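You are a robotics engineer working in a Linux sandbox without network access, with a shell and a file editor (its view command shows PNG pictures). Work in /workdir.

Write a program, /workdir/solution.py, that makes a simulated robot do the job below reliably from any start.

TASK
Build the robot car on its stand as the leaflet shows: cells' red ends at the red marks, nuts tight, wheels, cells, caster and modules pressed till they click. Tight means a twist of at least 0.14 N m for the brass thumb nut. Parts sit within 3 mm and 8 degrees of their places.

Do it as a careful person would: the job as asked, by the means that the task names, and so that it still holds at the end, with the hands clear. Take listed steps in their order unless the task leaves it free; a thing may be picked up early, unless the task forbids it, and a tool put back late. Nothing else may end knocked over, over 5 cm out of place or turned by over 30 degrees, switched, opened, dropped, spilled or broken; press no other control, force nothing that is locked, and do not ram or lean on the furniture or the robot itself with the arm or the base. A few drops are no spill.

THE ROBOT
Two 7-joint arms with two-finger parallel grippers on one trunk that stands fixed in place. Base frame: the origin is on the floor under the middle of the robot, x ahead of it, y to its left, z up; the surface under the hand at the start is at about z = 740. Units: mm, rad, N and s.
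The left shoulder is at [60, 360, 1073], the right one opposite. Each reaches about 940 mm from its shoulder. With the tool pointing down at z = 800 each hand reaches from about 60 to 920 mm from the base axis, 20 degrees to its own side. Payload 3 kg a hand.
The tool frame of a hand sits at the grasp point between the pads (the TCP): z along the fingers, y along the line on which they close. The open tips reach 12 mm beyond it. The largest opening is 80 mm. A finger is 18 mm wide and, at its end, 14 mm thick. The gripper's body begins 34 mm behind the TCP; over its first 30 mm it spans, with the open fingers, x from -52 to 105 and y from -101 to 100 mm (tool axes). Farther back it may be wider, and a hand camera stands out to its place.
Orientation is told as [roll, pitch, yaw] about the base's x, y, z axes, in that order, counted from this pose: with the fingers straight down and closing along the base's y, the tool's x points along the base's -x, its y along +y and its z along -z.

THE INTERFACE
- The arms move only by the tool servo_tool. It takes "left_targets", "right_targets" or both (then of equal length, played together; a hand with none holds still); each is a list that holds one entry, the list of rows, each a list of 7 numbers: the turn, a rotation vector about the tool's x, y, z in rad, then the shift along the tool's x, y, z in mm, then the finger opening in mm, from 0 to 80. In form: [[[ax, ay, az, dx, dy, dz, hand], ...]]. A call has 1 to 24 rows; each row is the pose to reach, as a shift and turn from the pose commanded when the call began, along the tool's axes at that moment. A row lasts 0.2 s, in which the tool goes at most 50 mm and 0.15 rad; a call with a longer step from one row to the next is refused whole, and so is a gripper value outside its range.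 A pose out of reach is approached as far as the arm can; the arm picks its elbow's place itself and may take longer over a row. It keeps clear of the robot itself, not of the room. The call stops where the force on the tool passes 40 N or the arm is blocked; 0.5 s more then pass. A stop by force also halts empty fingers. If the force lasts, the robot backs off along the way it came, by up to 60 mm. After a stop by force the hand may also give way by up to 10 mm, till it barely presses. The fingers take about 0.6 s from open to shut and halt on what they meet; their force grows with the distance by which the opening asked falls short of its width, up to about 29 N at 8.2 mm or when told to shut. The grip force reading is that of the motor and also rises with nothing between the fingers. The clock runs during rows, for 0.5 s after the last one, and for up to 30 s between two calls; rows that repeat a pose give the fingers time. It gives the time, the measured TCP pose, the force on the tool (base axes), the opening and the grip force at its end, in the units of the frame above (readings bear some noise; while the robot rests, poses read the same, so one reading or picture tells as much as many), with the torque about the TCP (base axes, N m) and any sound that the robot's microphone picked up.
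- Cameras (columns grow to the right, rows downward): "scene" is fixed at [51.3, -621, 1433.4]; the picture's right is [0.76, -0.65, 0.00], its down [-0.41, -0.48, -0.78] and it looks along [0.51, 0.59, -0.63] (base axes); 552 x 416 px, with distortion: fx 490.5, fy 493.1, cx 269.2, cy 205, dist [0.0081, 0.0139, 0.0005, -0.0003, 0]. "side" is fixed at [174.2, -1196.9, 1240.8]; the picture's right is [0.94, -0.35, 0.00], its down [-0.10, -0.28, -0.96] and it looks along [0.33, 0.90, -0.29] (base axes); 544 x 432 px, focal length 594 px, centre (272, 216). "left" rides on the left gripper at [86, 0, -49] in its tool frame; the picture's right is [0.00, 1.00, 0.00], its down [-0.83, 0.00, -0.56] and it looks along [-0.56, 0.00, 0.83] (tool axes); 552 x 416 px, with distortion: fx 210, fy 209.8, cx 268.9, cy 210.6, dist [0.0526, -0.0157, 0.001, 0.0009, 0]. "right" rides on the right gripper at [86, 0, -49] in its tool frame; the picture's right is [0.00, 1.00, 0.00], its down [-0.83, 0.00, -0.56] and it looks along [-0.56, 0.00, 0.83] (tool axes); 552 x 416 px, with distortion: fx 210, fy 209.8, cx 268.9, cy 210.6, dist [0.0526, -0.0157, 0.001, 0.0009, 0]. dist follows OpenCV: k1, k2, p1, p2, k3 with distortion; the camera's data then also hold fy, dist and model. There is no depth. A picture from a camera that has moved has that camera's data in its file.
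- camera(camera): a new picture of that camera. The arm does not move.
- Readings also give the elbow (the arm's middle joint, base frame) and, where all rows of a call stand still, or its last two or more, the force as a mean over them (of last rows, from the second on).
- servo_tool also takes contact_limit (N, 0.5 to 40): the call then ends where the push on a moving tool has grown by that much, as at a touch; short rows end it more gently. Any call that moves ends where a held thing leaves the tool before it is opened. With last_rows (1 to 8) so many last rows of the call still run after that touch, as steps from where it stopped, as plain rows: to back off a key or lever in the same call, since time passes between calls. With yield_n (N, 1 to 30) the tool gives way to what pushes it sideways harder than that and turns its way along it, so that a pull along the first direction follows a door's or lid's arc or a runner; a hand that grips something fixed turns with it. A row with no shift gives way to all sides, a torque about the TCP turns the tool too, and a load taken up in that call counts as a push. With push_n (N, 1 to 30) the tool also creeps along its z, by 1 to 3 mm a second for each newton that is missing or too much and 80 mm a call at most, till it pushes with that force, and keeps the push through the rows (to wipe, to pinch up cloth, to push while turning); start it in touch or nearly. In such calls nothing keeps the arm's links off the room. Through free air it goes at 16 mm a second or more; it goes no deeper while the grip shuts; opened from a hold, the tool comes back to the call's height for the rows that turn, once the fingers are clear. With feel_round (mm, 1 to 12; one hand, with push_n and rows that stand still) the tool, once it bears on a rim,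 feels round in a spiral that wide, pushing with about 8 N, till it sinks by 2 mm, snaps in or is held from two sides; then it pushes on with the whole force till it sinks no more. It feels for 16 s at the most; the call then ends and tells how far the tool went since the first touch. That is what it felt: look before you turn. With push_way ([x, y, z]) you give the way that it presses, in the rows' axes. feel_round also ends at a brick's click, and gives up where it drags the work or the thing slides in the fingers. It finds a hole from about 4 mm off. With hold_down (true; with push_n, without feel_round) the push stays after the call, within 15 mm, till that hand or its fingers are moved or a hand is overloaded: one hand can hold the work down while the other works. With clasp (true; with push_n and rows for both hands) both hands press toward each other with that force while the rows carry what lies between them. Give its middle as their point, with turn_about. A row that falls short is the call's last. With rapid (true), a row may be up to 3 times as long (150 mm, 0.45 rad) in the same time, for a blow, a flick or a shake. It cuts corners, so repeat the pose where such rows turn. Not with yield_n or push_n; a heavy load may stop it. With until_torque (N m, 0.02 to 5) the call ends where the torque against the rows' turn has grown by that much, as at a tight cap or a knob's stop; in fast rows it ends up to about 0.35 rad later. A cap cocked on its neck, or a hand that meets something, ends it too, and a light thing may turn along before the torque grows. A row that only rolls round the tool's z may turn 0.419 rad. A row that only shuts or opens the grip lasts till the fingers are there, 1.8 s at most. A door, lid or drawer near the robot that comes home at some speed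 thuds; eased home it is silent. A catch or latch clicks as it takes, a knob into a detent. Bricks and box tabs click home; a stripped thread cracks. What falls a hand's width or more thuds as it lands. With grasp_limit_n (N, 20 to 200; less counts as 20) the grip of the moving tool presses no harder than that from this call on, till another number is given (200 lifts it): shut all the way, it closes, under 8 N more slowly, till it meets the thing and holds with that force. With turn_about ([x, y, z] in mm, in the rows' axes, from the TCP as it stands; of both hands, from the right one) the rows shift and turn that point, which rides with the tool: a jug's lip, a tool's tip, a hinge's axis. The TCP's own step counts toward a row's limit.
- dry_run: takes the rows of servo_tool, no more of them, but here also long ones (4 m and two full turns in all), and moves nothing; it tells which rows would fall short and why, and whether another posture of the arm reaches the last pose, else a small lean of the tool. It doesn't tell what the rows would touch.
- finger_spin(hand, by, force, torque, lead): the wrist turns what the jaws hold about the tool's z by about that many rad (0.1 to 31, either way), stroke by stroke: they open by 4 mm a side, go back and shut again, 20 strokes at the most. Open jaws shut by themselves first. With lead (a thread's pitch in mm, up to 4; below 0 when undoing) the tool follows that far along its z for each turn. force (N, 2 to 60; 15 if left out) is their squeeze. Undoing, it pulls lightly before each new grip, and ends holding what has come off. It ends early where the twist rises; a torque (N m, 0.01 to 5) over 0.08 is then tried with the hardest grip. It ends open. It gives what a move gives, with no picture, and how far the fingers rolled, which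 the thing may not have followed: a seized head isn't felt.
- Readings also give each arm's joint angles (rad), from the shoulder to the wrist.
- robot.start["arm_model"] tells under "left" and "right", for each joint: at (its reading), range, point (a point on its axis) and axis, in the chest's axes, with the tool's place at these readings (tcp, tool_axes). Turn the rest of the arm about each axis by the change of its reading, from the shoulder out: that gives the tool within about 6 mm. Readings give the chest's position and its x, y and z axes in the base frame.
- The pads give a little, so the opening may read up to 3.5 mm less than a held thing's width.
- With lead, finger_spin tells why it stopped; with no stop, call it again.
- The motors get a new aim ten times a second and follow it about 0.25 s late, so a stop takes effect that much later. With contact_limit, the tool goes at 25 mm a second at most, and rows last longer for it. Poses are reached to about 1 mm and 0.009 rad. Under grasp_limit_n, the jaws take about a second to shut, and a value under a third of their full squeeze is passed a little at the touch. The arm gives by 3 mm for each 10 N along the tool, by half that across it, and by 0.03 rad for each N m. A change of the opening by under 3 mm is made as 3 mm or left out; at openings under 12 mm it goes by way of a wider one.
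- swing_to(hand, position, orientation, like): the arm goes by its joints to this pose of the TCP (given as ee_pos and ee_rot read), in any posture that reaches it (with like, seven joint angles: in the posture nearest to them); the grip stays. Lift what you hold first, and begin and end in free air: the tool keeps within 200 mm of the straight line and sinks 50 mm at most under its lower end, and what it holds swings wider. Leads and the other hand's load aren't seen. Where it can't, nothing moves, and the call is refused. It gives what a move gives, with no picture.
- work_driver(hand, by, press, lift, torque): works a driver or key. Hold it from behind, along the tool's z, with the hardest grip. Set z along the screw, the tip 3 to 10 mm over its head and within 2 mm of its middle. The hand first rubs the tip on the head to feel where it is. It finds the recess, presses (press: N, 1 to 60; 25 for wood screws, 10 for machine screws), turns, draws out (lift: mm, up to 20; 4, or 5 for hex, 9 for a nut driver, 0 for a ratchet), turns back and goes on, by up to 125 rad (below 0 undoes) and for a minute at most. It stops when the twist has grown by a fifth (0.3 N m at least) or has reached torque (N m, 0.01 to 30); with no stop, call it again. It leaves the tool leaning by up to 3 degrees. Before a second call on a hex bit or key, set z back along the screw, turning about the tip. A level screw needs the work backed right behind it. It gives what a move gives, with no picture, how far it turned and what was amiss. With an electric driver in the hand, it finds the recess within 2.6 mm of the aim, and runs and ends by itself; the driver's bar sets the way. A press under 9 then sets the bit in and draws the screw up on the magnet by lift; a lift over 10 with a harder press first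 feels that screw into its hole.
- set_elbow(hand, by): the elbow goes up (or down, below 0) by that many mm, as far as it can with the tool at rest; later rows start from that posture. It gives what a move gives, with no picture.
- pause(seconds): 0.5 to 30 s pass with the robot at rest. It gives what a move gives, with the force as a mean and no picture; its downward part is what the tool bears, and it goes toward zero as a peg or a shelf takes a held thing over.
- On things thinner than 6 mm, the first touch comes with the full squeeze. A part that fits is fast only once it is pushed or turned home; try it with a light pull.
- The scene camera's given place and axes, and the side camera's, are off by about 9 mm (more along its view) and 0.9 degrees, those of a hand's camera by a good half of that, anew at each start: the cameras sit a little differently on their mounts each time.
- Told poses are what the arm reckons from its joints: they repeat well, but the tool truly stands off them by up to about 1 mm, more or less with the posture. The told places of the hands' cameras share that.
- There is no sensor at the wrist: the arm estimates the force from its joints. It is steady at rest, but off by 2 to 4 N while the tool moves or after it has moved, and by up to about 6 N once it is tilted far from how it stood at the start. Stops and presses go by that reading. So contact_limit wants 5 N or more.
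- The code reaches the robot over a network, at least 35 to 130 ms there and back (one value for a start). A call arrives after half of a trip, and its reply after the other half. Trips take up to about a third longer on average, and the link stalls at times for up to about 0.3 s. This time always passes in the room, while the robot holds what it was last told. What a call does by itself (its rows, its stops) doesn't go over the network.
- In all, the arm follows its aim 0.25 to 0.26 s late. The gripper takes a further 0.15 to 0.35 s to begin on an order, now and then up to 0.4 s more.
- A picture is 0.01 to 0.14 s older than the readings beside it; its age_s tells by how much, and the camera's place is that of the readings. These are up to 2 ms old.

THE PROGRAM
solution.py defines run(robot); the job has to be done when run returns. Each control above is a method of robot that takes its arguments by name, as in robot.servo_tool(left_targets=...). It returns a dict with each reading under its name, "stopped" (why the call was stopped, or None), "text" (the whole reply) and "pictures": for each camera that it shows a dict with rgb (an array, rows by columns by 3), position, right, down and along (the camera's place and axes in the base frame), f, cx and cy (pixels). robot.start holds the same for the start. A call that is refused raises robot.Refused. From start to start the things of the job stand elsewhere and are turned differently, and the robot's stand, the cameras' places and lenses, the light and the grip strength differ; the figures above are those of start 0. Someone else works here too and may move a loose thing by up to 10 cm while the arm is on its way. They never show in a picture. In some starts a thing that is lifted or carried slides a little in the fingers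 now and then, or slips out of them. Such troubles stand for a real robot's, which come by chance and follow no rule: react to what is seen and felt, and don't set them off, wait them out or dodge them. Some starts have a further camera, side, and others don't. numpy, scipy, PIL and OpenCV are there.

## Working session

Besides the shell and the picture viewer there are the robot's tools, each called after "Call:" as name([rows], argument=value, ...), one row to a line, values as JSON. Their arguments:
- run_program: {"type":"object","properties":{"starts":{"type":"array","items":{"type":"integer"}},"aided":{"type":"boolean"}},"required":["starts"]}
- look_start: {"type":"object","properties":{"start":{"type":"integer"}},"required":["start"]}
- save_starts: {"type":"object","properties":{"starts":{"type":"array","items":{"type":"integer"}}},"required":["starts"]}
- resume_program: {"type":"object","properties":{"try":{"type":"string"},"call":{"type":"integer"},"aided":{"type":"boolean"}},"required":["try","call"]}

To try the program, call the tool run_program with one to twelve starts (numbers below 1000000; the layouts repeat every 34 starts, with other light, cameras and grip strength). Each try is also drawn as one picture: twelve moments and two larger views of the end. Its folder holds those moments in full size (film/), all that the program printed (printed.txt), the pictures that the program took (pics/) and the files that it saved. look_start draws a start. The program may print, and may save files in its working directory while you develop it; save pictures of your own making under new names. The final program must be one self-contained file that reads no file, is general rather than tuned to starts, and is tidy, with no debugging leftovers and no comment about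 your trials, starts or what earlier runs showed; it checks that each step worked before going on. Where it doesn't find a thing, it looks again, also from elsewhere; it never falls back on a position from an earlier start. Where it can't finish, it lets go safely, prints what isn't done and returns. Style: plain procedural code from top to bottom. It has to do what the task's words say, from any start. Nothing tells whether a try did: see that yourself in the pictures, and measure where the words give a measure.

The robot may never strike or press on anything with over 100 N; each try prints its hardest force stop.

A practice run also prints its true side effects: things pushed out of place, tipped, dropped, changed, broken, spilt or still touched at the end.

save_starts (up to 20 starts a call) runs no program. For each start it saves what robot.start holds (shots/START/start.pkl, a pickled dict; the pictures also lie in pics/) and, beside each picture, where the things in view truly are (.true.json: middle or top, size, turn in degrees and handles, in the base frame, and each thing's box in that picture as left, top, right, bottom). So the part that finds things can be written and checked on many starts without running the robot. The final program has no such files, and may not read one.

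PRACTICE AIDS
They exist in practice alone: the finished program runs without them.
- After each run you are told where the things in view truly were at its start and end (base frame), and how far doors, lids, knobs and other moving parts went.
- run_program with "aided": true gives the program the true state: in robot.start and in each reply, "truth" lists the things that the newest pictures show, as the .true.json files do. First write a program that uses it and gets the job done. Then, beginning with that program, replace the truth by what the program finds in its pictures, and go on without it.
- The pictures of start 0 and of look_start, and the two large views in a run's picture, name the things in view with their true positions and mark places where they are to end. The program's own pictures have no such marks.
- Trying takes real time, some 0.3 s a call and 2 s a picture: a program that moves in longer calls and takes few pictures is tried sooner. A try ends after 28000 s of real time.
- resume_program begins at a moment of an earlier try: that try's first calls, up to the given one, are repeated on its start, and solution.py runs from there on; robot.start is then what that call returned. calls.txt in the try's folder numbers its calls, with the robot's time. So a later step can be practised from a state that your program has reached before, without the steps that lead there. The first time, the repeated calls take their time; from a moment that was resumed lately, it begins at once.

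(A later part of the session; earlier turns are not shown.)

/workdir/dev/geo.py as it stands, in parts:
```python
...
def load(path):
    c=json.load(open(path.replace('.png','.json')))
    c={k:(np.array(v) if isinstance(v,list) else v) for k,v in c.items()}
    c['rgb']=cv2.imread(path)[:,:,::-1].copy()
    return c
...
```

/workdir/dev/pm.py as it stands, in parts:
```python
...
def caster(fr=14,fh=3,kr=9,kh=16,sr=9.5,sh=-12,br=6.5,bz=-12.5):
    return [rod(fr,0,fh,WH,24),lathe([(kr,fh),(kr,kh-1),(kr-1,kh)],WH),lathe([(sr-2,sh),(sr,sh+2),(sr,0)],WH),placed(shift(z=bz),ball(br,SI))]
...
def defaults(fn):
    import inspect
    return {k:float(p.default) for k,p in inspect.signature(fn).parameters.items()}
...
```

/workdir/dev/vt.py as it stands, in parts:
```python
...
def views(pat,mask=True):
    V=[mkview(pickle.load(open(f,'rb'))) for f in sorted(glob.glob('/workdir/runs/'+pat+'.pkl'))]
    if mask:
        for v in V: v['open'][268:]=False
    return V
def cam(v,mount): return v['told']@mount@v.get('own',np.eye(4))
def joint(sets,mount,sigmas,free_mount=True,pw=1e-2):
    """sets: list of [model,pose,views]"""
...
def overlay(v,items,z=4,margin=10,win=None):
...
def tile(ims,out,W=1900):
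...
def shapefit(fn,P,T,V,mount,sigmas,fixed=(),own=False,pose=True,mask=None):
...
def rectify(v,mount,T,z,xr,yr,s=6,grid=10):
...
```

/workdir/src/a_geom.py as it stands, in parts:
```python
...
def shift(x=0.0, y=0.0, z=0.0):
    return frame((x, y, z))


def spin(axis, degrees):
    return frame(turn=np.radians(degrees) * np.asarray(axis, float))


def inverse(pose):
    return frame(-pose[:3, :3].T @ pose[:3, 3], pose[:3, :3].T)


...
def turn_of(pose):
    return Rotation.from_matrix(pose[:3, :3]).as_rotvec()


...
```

View /workdir/v/a.png

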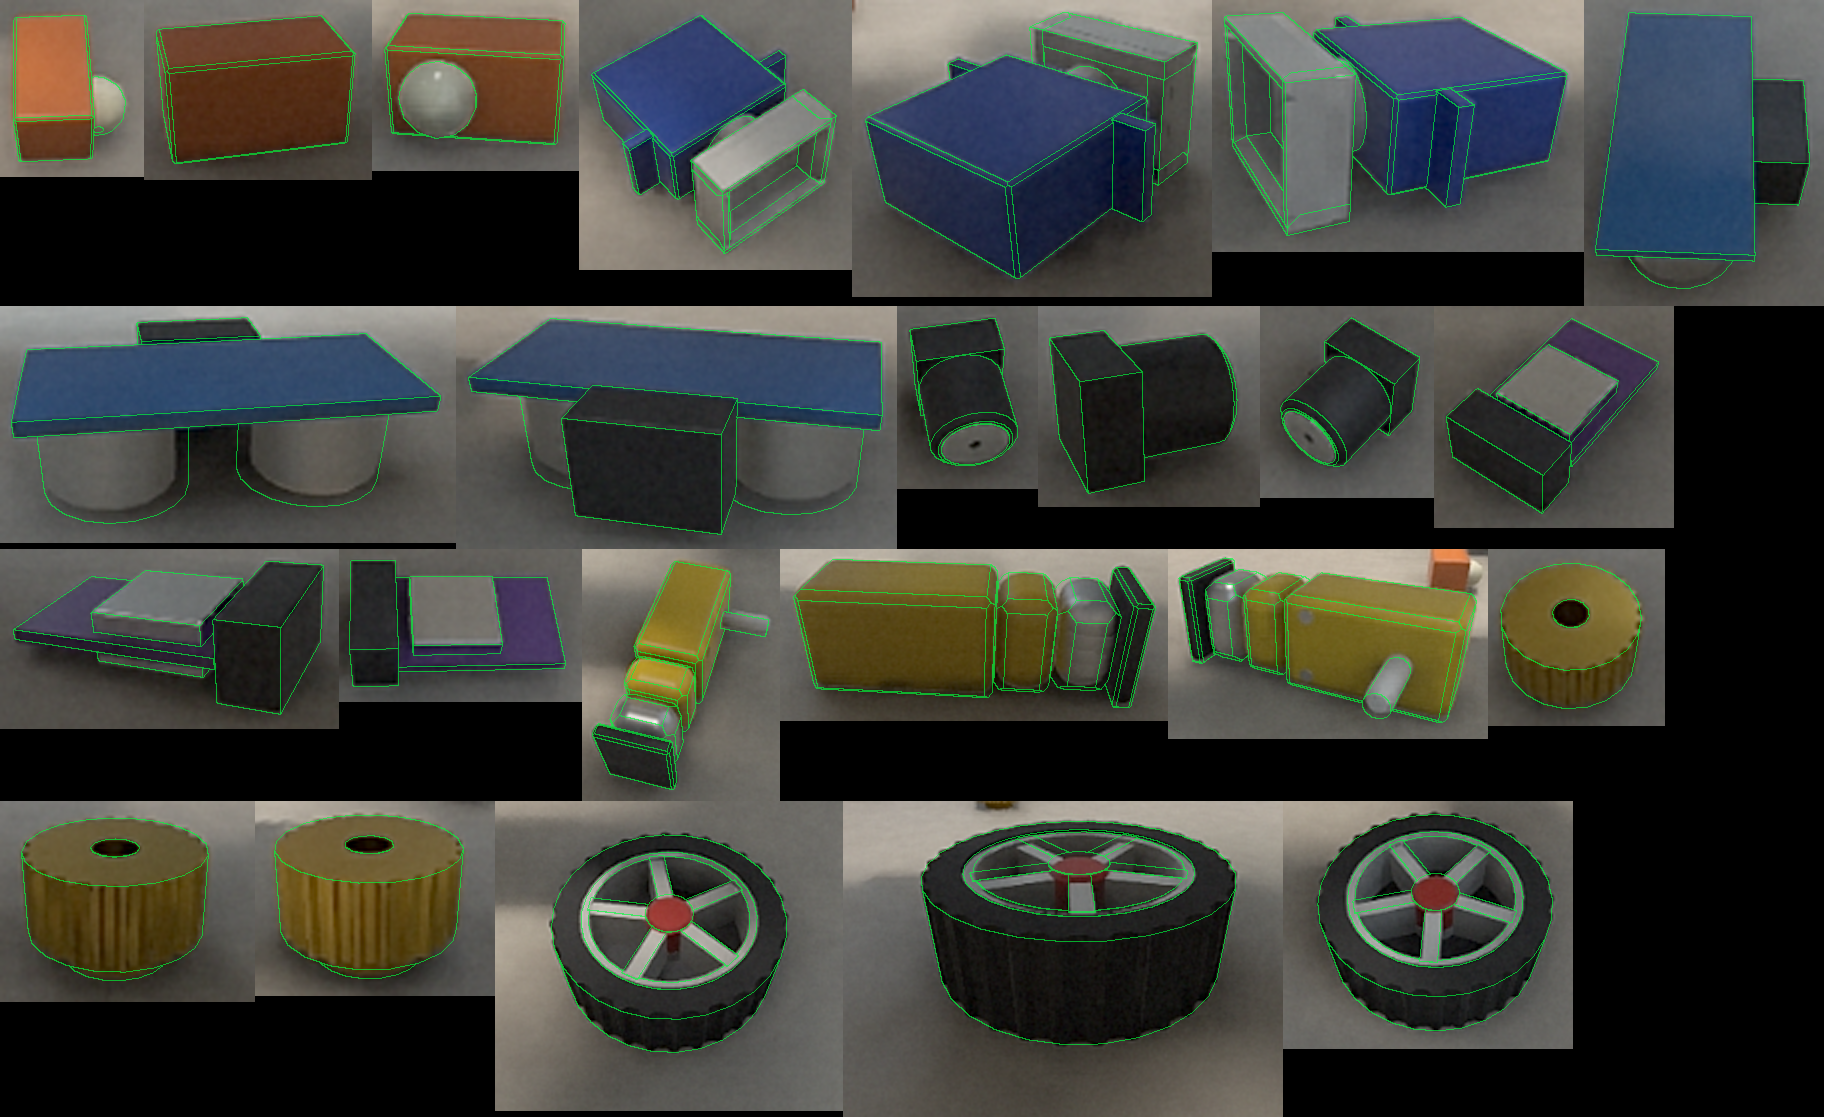

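```bash
cd /workdir/dev; cat > t3.py <<'E'
from pm import *
m5,Ps,_=pickle.load(open('fit5.pkl','rb'))
V=views('006_start4/*_caster');best=[]
for a in range(0,360,90):
  for tl in (109,71):
    T=shift(629,296,754)@spin(Z,89+a)@spin(X,tl)@shift(z=1.5)
    S=[[caster(),T,V[::2]]];m,ag=joint(S,np.eye(4),[6,5,4,3,3,2,2,1.4,1,1]);best.append((ag[0],m,S[0][1]))
best.sort(key=lambda b:-b[0]);_,m,T=best[0];print([round(b[0],2) for b in best])
P=defaults(caster)
for r in range(2):
    P,T=shapefit(caster,P,T,V,m,[1.6,1.2,1]);S=[[caster(**P),T,V]];m,ag=joint(S,m,[1.4,1,1]);T=S[0][1];print(ag,m[:3,3],np.degrees(turn_of(m)),T[:3,3],T[2,:3])
plate=[box((-85,85),(-27,27),(0,3),WH),box((3,60),(-52,52),(0,2.9),WH)]
D=views('006_start4/*_deck')[:9]
S.append([plate,shift(557,136,758)@spin(Z,-9),D]);m,ag=joint(S,m,[4,3,3,2,2,1.4,1,1]);print(ag,m[:3,3],np.degrees(turn_of(m)),S[1][1][:3,3],np.degrees(turn_of(S[1][1])))
pickle.dump((m,P,S[0][1],S[1][1]),open('fit4.pkl','wb'))
Td=S[1][1]
C=views('006_start4/*_chassis');Tc=shift(669,-66,740)@spin(Z,-2.5)
ims=[rectify(D[6],m,Td,3,(-90,90),(-56,56),5.5),rectify(C[0],m,Tc,22,(-110,110),(-62,62),4.5),rectify(C[8],m,Tc,22,(-110,110),(-62,62),4.5)]
tile(ims,'a')
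ims=[overlay(v,[(caster(**P),inverse(cam(v,m))@T)],3,4) for v in V[2:7:2]]
K=views('005_start5/*_ctrl');Tk=shift(358.7,-357.5,740)@spin(Z,-12+90)
ims+=[rectify(K[i],m5,Tk,5.5,(-40,40),(-32,32),6,5) for i in (0,5)]
tile(ims,'b')
E
export OMP_NUM_THREADS=1 OPENBLAS_NUM_THREADS=1; time python3 t3.py
```

```text
[np.float64(0.32), np.float64(0.23), np.float64(0.21), np.float64(0.19), np.float64(0.17), np.float64(0.17), np.float64(0.16), np.float64(0.13)]
fr=13.72 fh=2.58 kr=8.60 kh=15.94 sr=9.00 sh=-12.47 br=6.02 bz=-13.00
[0.39] [-4.02 -8.12  0.35] [-1.43 -0.13 -1.57] [625.95 296.69 748.85] [-0.47  0.82 -0.32]
fr=13.62 fh=2.51 kr=8.43 kh=16.07 sr=8.78 sh=-12.69 br=5.91 bz=-13.11
[0.41] [-4.37 -6.64 -0.11] [-0.85 -0.08 -2.74] [626.19 296.45 749.81] [-0.46  0.82 -0.34]
[0.49 0.29] [-6.2  -3.3  -1.95] [ 0.43  0.63 -2.13] [557.71 136.38 758.34] [-1.34  1.47 -7.92]
real	0m18.926s
user	0m18.518s
sys	0m0.241s
```

View /workdir/v/a.png

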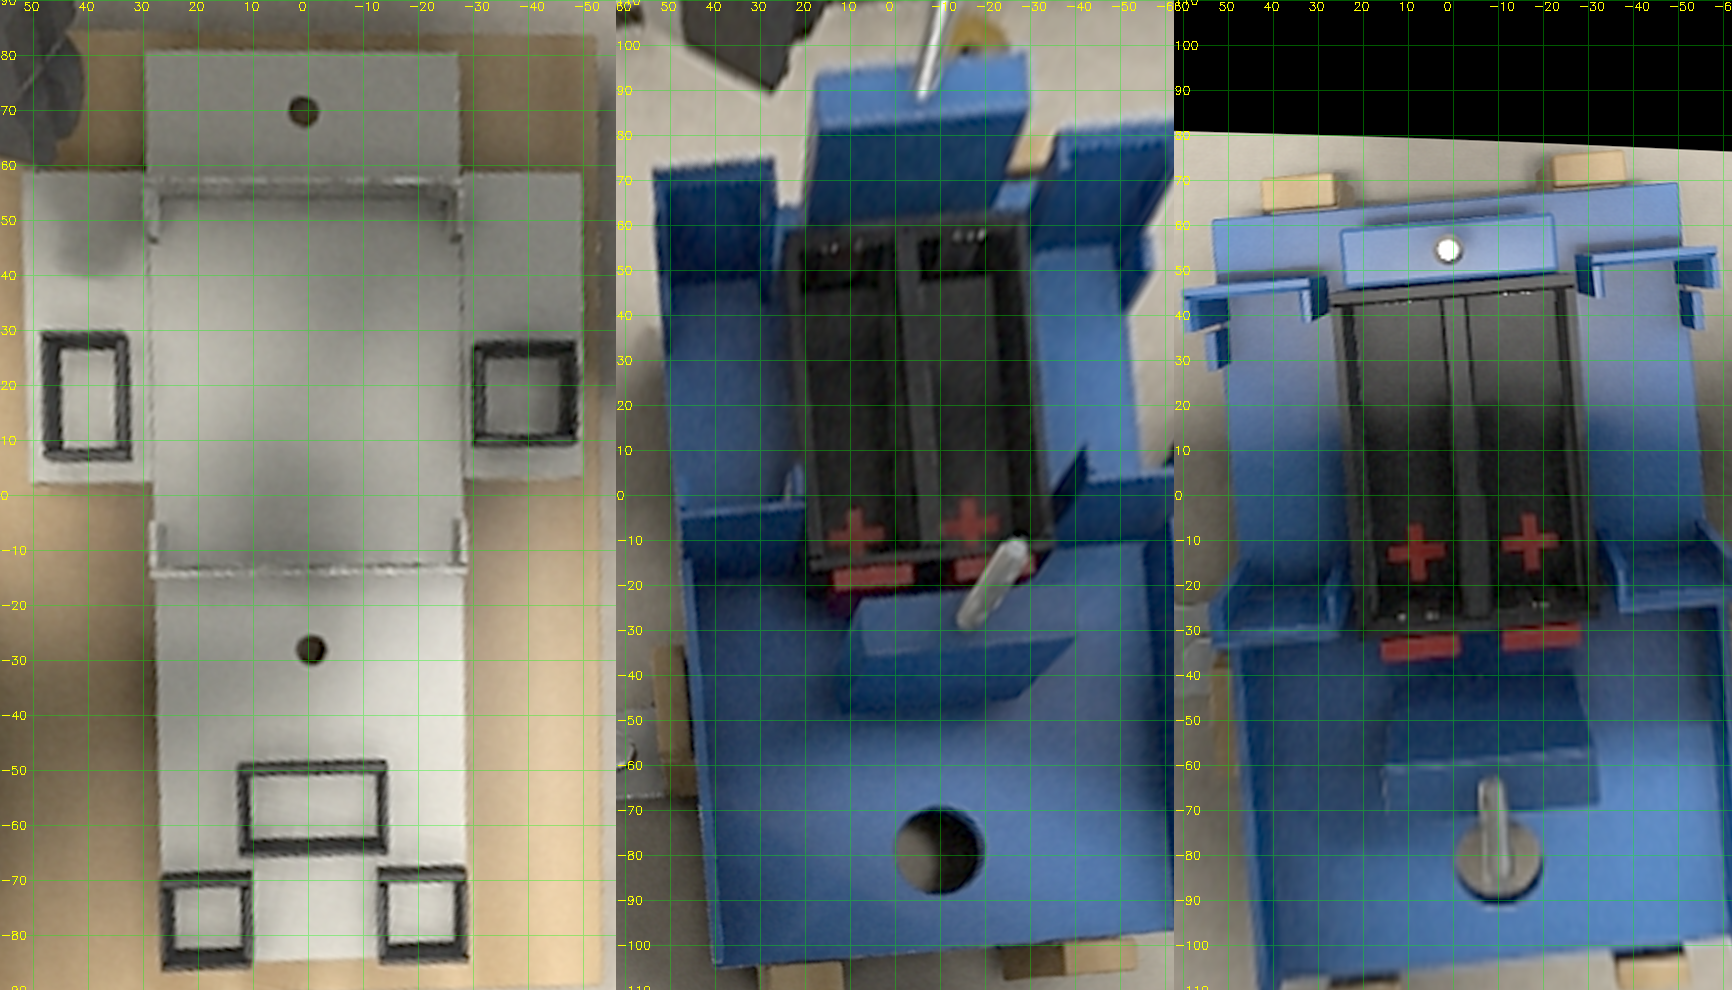

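View /workdir/v/b.png

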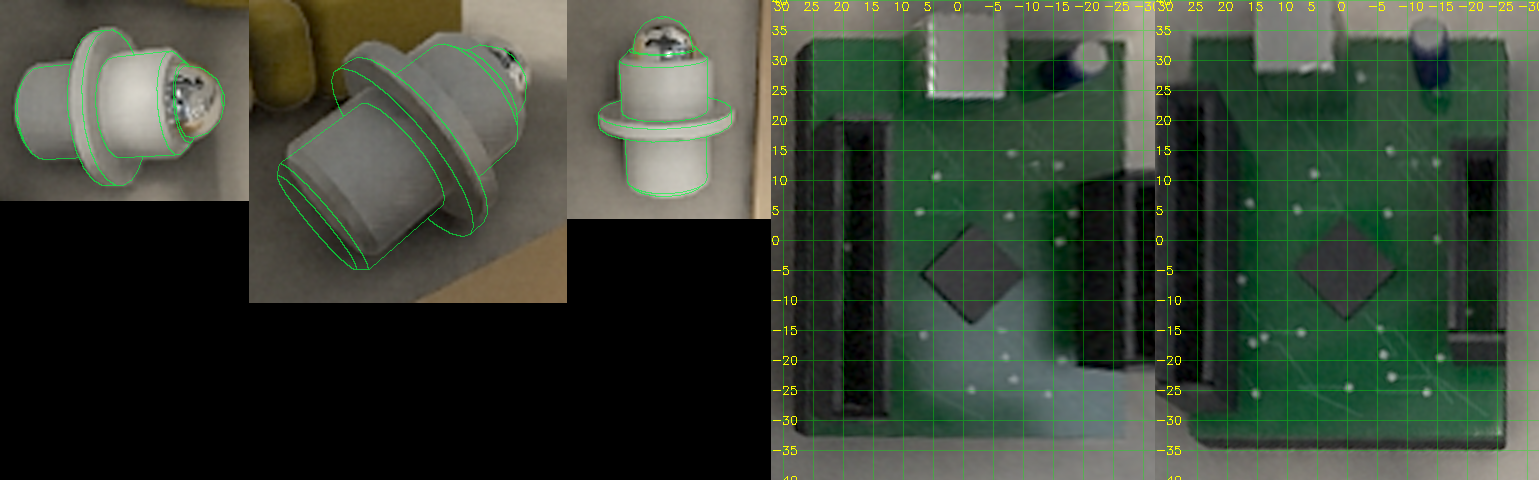

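```bash
cd /workdir; ls; ls src dev runs; wc -l src/* dev/*.py
```

```text
dev
pics
runs
shots
solution.py
src
start0
tab.py
tab2.py
v
dev:
base0.py
fit4.pkl
fit5.pkl
geo.py
kin0.py
pm.py
sheet.py
t1.py
t2.py
t3.py
vt.py

runs:
003_start0
004_start0
005_start0
005_start4
005_start5
006_start4

src:
a_geom.py
c_render.py
  118 src/a_geom.py
  153 src/c_render.py
   30 dev/base0.py
   22 dev/geo.py
   61 dev/kin0.py
   28 dev/pm.py
   10 dev/sheet.py
   12 dev/t1.py
   17 dev/t2.py
   23 dev/t3.py
  111 dev/vt.py
  585 total
```

```bash
cd /workdir; cat src/a_geom.py src/c_render.py
```

```text
import itertools

import cv2
import numpy as np
from scipy.spatial.transform import Rotation

TABLE = 740.0
X, Y, Z = np.eye(3)


# ---------------------------------------------------------------- poses

def frame(place=(0, 0, 0), turn=(0, 0, 0)):
    """A 4 x 4 pose from a place and a rotation (matrix or rotation vector)."""
    pose = np.eye(4)
    pose[:3, :3] = turn if np.ndim(turn) == 2 else cv2.Rodrigues(np.array(turn, float))[0]
    pose[:3, 3] = place
    return pose


def shift(x=0.0, y=0.0, z=0.0):
    return frame((x, y, z))


def spin(axis, degrees):
    return frame(turn=np.radians(degrees) * np.asarray(axis, float))


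def inverse(pose):
    return frame(-pose[:3, :3].T @ pose[:3, 3], pose[:3, :3].T)


def carry(pose, points):
    return np.asarray(points) @ pose[:3, :3].T + pose[:3, 3]


def turn_of(pose):
    return Rotation.from_matrix(pose[:3, :3]).as_rotvec()


def heading(vector):
    return float(np.degrees(np.arctan2(vector[1], vector[0])))


def length(vector):
    return float(np.linalg.norm(vector))


def cross_matrix(v):
    return np.array([[0, -v[2], v[1]], [v[2], 0, -v[0]], [-v[1], v[0], 0.0]])


def adjoint(pose):
    """Maps a small move (shift, turn) from a pose's own axes to its parent's."""
    turn = pose[:3, :3]
    return np.block([[turn, cross_matrix(pose[:3, 3]) @ turn], [np.zeros((3, 3)), turn]])


# ---------------------------------------------------------------- convex solids

def solid(normals, reach, faces, low, high, colour):
    normals = np.array(normals, float)
    size = np.linalg.norm(normals, axis=1)
    return {"normals": normals / size[:, None], "reach": np.array(reach) / size, "faces": np.array(faces),
            "corners": np.array(list(itertools.product(*zip(low, high))), float), "colour": np.array(colour, float)}


def box(xs, ys, zs, colour, bevel=0.0, cuts=()):
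    """A box. All edges may be bevelled; a cut (normal, depth) chamfers one edge."""
    low, high = np.sort([xs, ys, zs]).T
    normals = [X, Y, Z, -X, -Y, -Z]
    depths = [0.0] * 6
    if bevel:
        cuts = [(a + b, bevel) for a, b in itertools.combinations(normals, 2) if a @ b == 0]
    for normal, depth in cuts:
        normals.append(np.array(normal, float))
        depths.append(depth)
    reach = [np.maximum(n * low, n * high).sum() - d for n, d in zip(normals, depths)]
    return solid(normals, reach, range(len(normals)), low, high, colour)


def lathe(profile, colour, sides=20, smooth=False):
    """A convex body of revolution about z, from (radius, z) pairs going upward."""
    angles = np.arange(sides) * 2 * np.pi / sides
    fit = (2 + np.cos(np.pi / sides)) / 3
    normals, reach, faces = [-Z, Z], [-profile[0][1], profile[-1][1]], [0, 1]
    for k, ((r0, z0), (r1, z1)) in enumerate(zip(profile, profile[1:])):
        normals += [(np.cos(a) * (z1 - z0), np.sin(a) * (z1 - z0), (r0 - r1) * fit) for a in angles]
        reach += [(r0 * (z1 - z0) + z0 * (r0 - r1)) * fit] * sides
        faces += [2 if smooth else 2 + k] * sides
    r = max(radius for radius, _ in profile)
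    return solid(normals, reach, faces, (-r, -r, profile[0][1]), (r, r, profile[-1][1]), colour)


def rod(radius, z0, z1, colour, sides=20):
    return lathe([(radius, z0), (radius, z1)], colour, sides)


def ball(radius, colour):
    angles = np.radians(np.linspace(-80, 80, 7))
    return lathe(list(zip(radius * 1.015 * np.cos(angles), radius * 1.015 * np.sin(angles))), colour, 14, True)


def placed(pose, body):
    normals = body["normals"] @ pose[:3, :3].T
    return dict(body, normals=normals, reach=body["reach"] + normals @ pose[:3, 3], corners=carry(pose, body["corners"]))


def socket(x, y, half_x, half_y, wall, z0, z1, colour, chamfer):
    """Four walls round a pocket, chamfered on the inside."""
    walls = []
    for s in (1, -1):
        walls.append(box((x + s * half_x, x + s * (half_x + wall)), (y - half_y - wall, y + half_y + wall), (z0, z1),
                         colour, cuts=[((-s, 0, 1), chamfer)]))
        walls.append(box((x - half_x - wall, x + half_x + wall), (y + s * half_y, y + s * (half_y + wall)), (z0, z1),
                         colour, cuts=[((0, -s, 1), chamfer)]))
    return walls


# ---------------------------------------------------------------- drawing models into pictures

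SUBPIXELS = np.array([(-0.375, -0.125), (0.125, -0.375), (0.375, 0.125), (-0.125, 0.375)])
LENSES = {}


def lens_of(picture):
    """The lens matrix, its distortion and the rays through four spots of each pixel."""
    matrix = np.array([[picture["f"], 0, picture["cx"]], [0, picture.get("fy", picture["f"]), picture["cy"]], [0, 0, 1.0]])
    dist = np.array(picture.get("dist", np.zeros(5)), float)
    key = matrix.tobytes() + dist.tobytes()
    if key not in LENSES:
        rows, columns = picture["rgb"].shape[:2]
        spots = np.mgrid[:rows, :columns][::-1].transpose(1, 2, 0)[None] + SUBPIXELS[:, None, None]
        flat = cv2.undistortPoints(spots.reshape(-1, 1, 2), matrix, dist).reshape(4, rows, columns, 2)
        rays = np.stack([flat[..., 0], flat[..., 1], np.ones(flat.shape[:3])]).astype(np.float32)
        LENSES[key] = {"matrix": matrix, "dist": dist, "rays": rays, "size": np.array([columns, rows])}
    return LENSES[key]


def project(lens, points):
    """Pixels of points given in the camera's axes."""
    points = np.atleast_2d(points)
    flat = np.clip(points[:, :2] / np.maximum(points[:, 2:], 1.0), -1.6, 1.6)
    square = np.minimum((flat ** 2).sum(1, keepdims=True), 2.6)
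    k1, k2, p1, p2 = lens["dist"][:4]
    bent = flat * (1 + k1 * square + k2 * square ** 2 + 2 * flat @ [[p2], [p1]]) + square * [p2, p1]
    return bent * lens["matrix"].diagonal()[:2] + lens["matrix"][:2, 2]


def window_of(lens, points, margin):
    """The part of the picture that holds these points: left, top, right, bottom."""
    pixels = project(lens, points)
    low = np.clip(pixels.min(0) - margin, 0, lens["size"])
    high = np.clip(pixels.max(0) + margin + 1, 0, lens["size"])
    return np.r_[low, high].astype(int)


def corners_of(model):
    return np.concatenate([body["corners"] for body in model])


def draw(lens, items, window, spots=4):
    """Ray-casts items (model, pose in the camera's axes). Gives each spot's face and nearness, and the faces."""
    rays = lens["rays"][:, :spots, window[1]:window[3], window[0]:window[2]]
    near = np.zeros(rays.shape[1:], np.float32)
    label = np.zeros(rays.shape[1:], np.int32)
    owners, colours = [-1], [np.ones(3)]
    for index, (model, pose) in enumerate(items):
        for body in model:
            faces = len(owners) + body["faces"]
            owners += [index] * (body["faces"][-1] + 1)
            colours += [body["colour"]] * (body["faces"][-1] + 1)
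            corners = carry(pose, body["corners"])
            bounds = window_of(lens, corners, 2 + 0.01 * (window[2] - window[0])) - np.tile(window[:2], 2)
            x0, y0, x1, y1 = np.clip(bounds, 0, np.tile(window[2:] - window[:2], 2))
            if x1 <= x0 or y1 <= y0 or corners[:, 2].max() < 5:
                continue
            turned = body["normals"] @ pose[:3, :3].T
            reach = body["reach"] + turned @ pose[:3, 3] + 1e-6
            front = reach < 0
            if not front.any():
                continue
            slopes = (turned / reach[:, None]).astype(np.float32)
            part = rays[:, :, y0:y1, x0:x1].reshape(3, -1)
            entries = slopes[front] @ part
            entry = entries.min(0)
            hit = np.flatnonzero(entry > np.maximum((slopes[~front] @ part).max(0), near[:, y0:y1, x0:x1].ravel()))
            where = np.unravel_index(hit, (spots, y1 - y0, x1 - x0))
            near[:, y0:y1, x0:x1][where] = entry[hit]
            label[:, y0:y1, x0:x1][where] = faces[front][entries[:, hit].argmin(0)]
    return {"label": label, "near": near, "owners": np.array(owners), "colours": np.array(colours, np.float32), "rays": rays}


def blur(image, sigma):
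    return cv2.GaussianBlur(image, (0, 0), sigma, borderType=cv2.BORDER_REPLICATE)


def paint(seen, drawing, sigma):
    """The drawing with each face in the colours that the picture has there."""
    label = drawing["label"]
    count = len(drawing["owners"])
    top, bottom = label.max(0).astype(np.float32), label.min(0).astype(np.float32)
    kernel = np.ones((3, 3), np.uint8)
    weight = np.where(cv2.dilate(top, kernel) == cv2.erode(bottom, kernel), 1, np.where(top == bottom, 0.15, 0.02))
    weighted = np.dstack([seen * weight[..., None], weight]).astype(np.float32)
    sums = np.stack([np.bincount(label.ravel(), np.tile(weighted[..., k].ravel(), len(label)), count) for k in range(4)], 1)
    sums /= len(label)
    kinds = np.unique(np.c_[drawing["owners"], drawing["colours"]], axis=0, return_inverse=True)[1].ravel()
    pooled = np.stack([np.bincount(kinds, sums[:, k]) for k in range(4)], 1)[kinds]
    pooled += 0.5 * np.c_[drawing["colours"] * np.median(seen, (0, 1)), np.ones(count)]
    means = (sums[:, :3] + 1.5 * pooled[:, :3] / pooled[:, 3:]) / (sums[:, 3:] + 1.5)
    painted = np.zeros_like(seen)
    shares = np.bincount(label.ravel(), minlength=count)
    large = shares > 60 * len(label)
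    for plane in label:
        painted += np.where(large[:, None], 0, means).astype(np.float32)[plane] / len(label)
    for face in np.flatnonzero(large):
        cover = (label == face).mean(0, dtype=np.float32)
        x, y, w, h = cv2.boundingRect((cover > 0).astype(np.uint8))
        cover = cover[y:y + h, x:x + w, None]
        span = 2 * int(1.3 * sigma) + 1
        local = cv2.blur(cv2.blur(weighted[y:y + h, x:x + w] * cover, (span, span)), (span, span))
        painted[y:y + h, x:x + w] += cover * (local[..., :3] + 0.01 * means[face]) / (local[..., 3:] + 0.01)
    return painted, means


def edge_terms(view, items, count, sigma):
    """Compares the first items with the picture along their edges.

    For each it gives the normal equations of a small move in the camera's axes, and how well its edges agree.
    """
    lens = view["lens"]
    points = np.concatenate([carry(pose, corners_of(model)) for model, pose in items[:count]])
    window = window_of(lens, points, 6 + 4 * sigma)
    if min(window[2:] - window[:2]) < 8:
        return [(np.zeros((6, 6)), np.zeros(6), 0.0, 0.0)] * count
    seen = view["rgb"][window[1]:window[3], window[0]:window[2]]
    drawing = draw(lens, items, window, 4 if sigma < 1.5 else 1)
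    painted = blur(paint(seen, drawing, 3 + 2 * sigma)[0], 0.75)
    seen_band, model_band = (blur(image, sigma) - blur(image, 2 * sigma + 1) for image in (seen, painted))
    slope_x, slope_y = (cv2.Sobel(model_band, -1, dx, 1 - dx, scale=0.125) for dx in (1, 0))
    slopes = [slope_x, slope_y]
    seen_slopes = [cv2.Sobel(seen_band, -1, dx, 1 - dx, scale=0.125) for dx in (1, 0)]
    reach = 1.5 + sigma
    model_power = blur(sum((s * s).sum(2) for s in slopes), reach)
    seen_power = blur(sum((s * s).sum(2) for s in seen_slopes), reach)
    common = blur(sum((a * b).sum(2) for a, b in zip(slopes, seen_slopes)), reach)
    floor = (1.6 / sigma) ** 2
    agreement = common / np.sqrt((model_power + 0.1 * floor) * (seen_power + 0.1 * floor))
    weight = np.clip(0.4 + 0.6 * agreement, 0.15, 1) ** 2 / (0.5 * (model_power + seen_power) + floor)

    kernel = np.ones((2 * int(1.5 + sigma) + 1,) * 2, np.uint8)
    owner = drawing["owners"][drawing["label"][0]]
    nearest = cv2.dilate(drawing["near"][0], kernel)
    faces = drawing["label"][0].astype(np.float32)
    usable = (cv2.dilate(faces, kernel) != cv2.erode(faces, kernel)) & view["open"][window[1]:window[3], window[0]:window[2]]
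    terms = []
    for index in range(count):
        own = cv2.dilate(np.where(owner == index, drawing["near"][0], 0), kernel)
        at = np.nonzero(usable & (own > 0) & (own >= nearest))
        x, y, w = drawing["rays"][0, 0][at], drawing["rays"][1, 0][at], own[at]
        zero = np.zeros_like(w)
        flow_x = lens["matrix"][0, 0] * np.stack([w, zero, -x * w, -x * y, 1 + x * x, -y], 1)
        flow_y = lens["matrix"][1, 1] * np.stack([zero, w, -y * w, -1 - y * y, x * y, x], 1)
        rows = -(slope_x[at][:, :, None] * flow_x[:, None] + slope_y[at][:, :, None] * flow_y[:, None]).astype(float)
        scaled = (rows * weight[at][:, None, None]).reshape(-1, 6)
        shown = model_power[at] / (model_power[at] + floor)
        terms.append((scaled.T @ rows.reshape(-1, 6), scaled.T @ (seen_band - model_band)[at].ravel(),
                      float((shown * agreement[at]).sum()), float(shown.sum())))
    return terms
```

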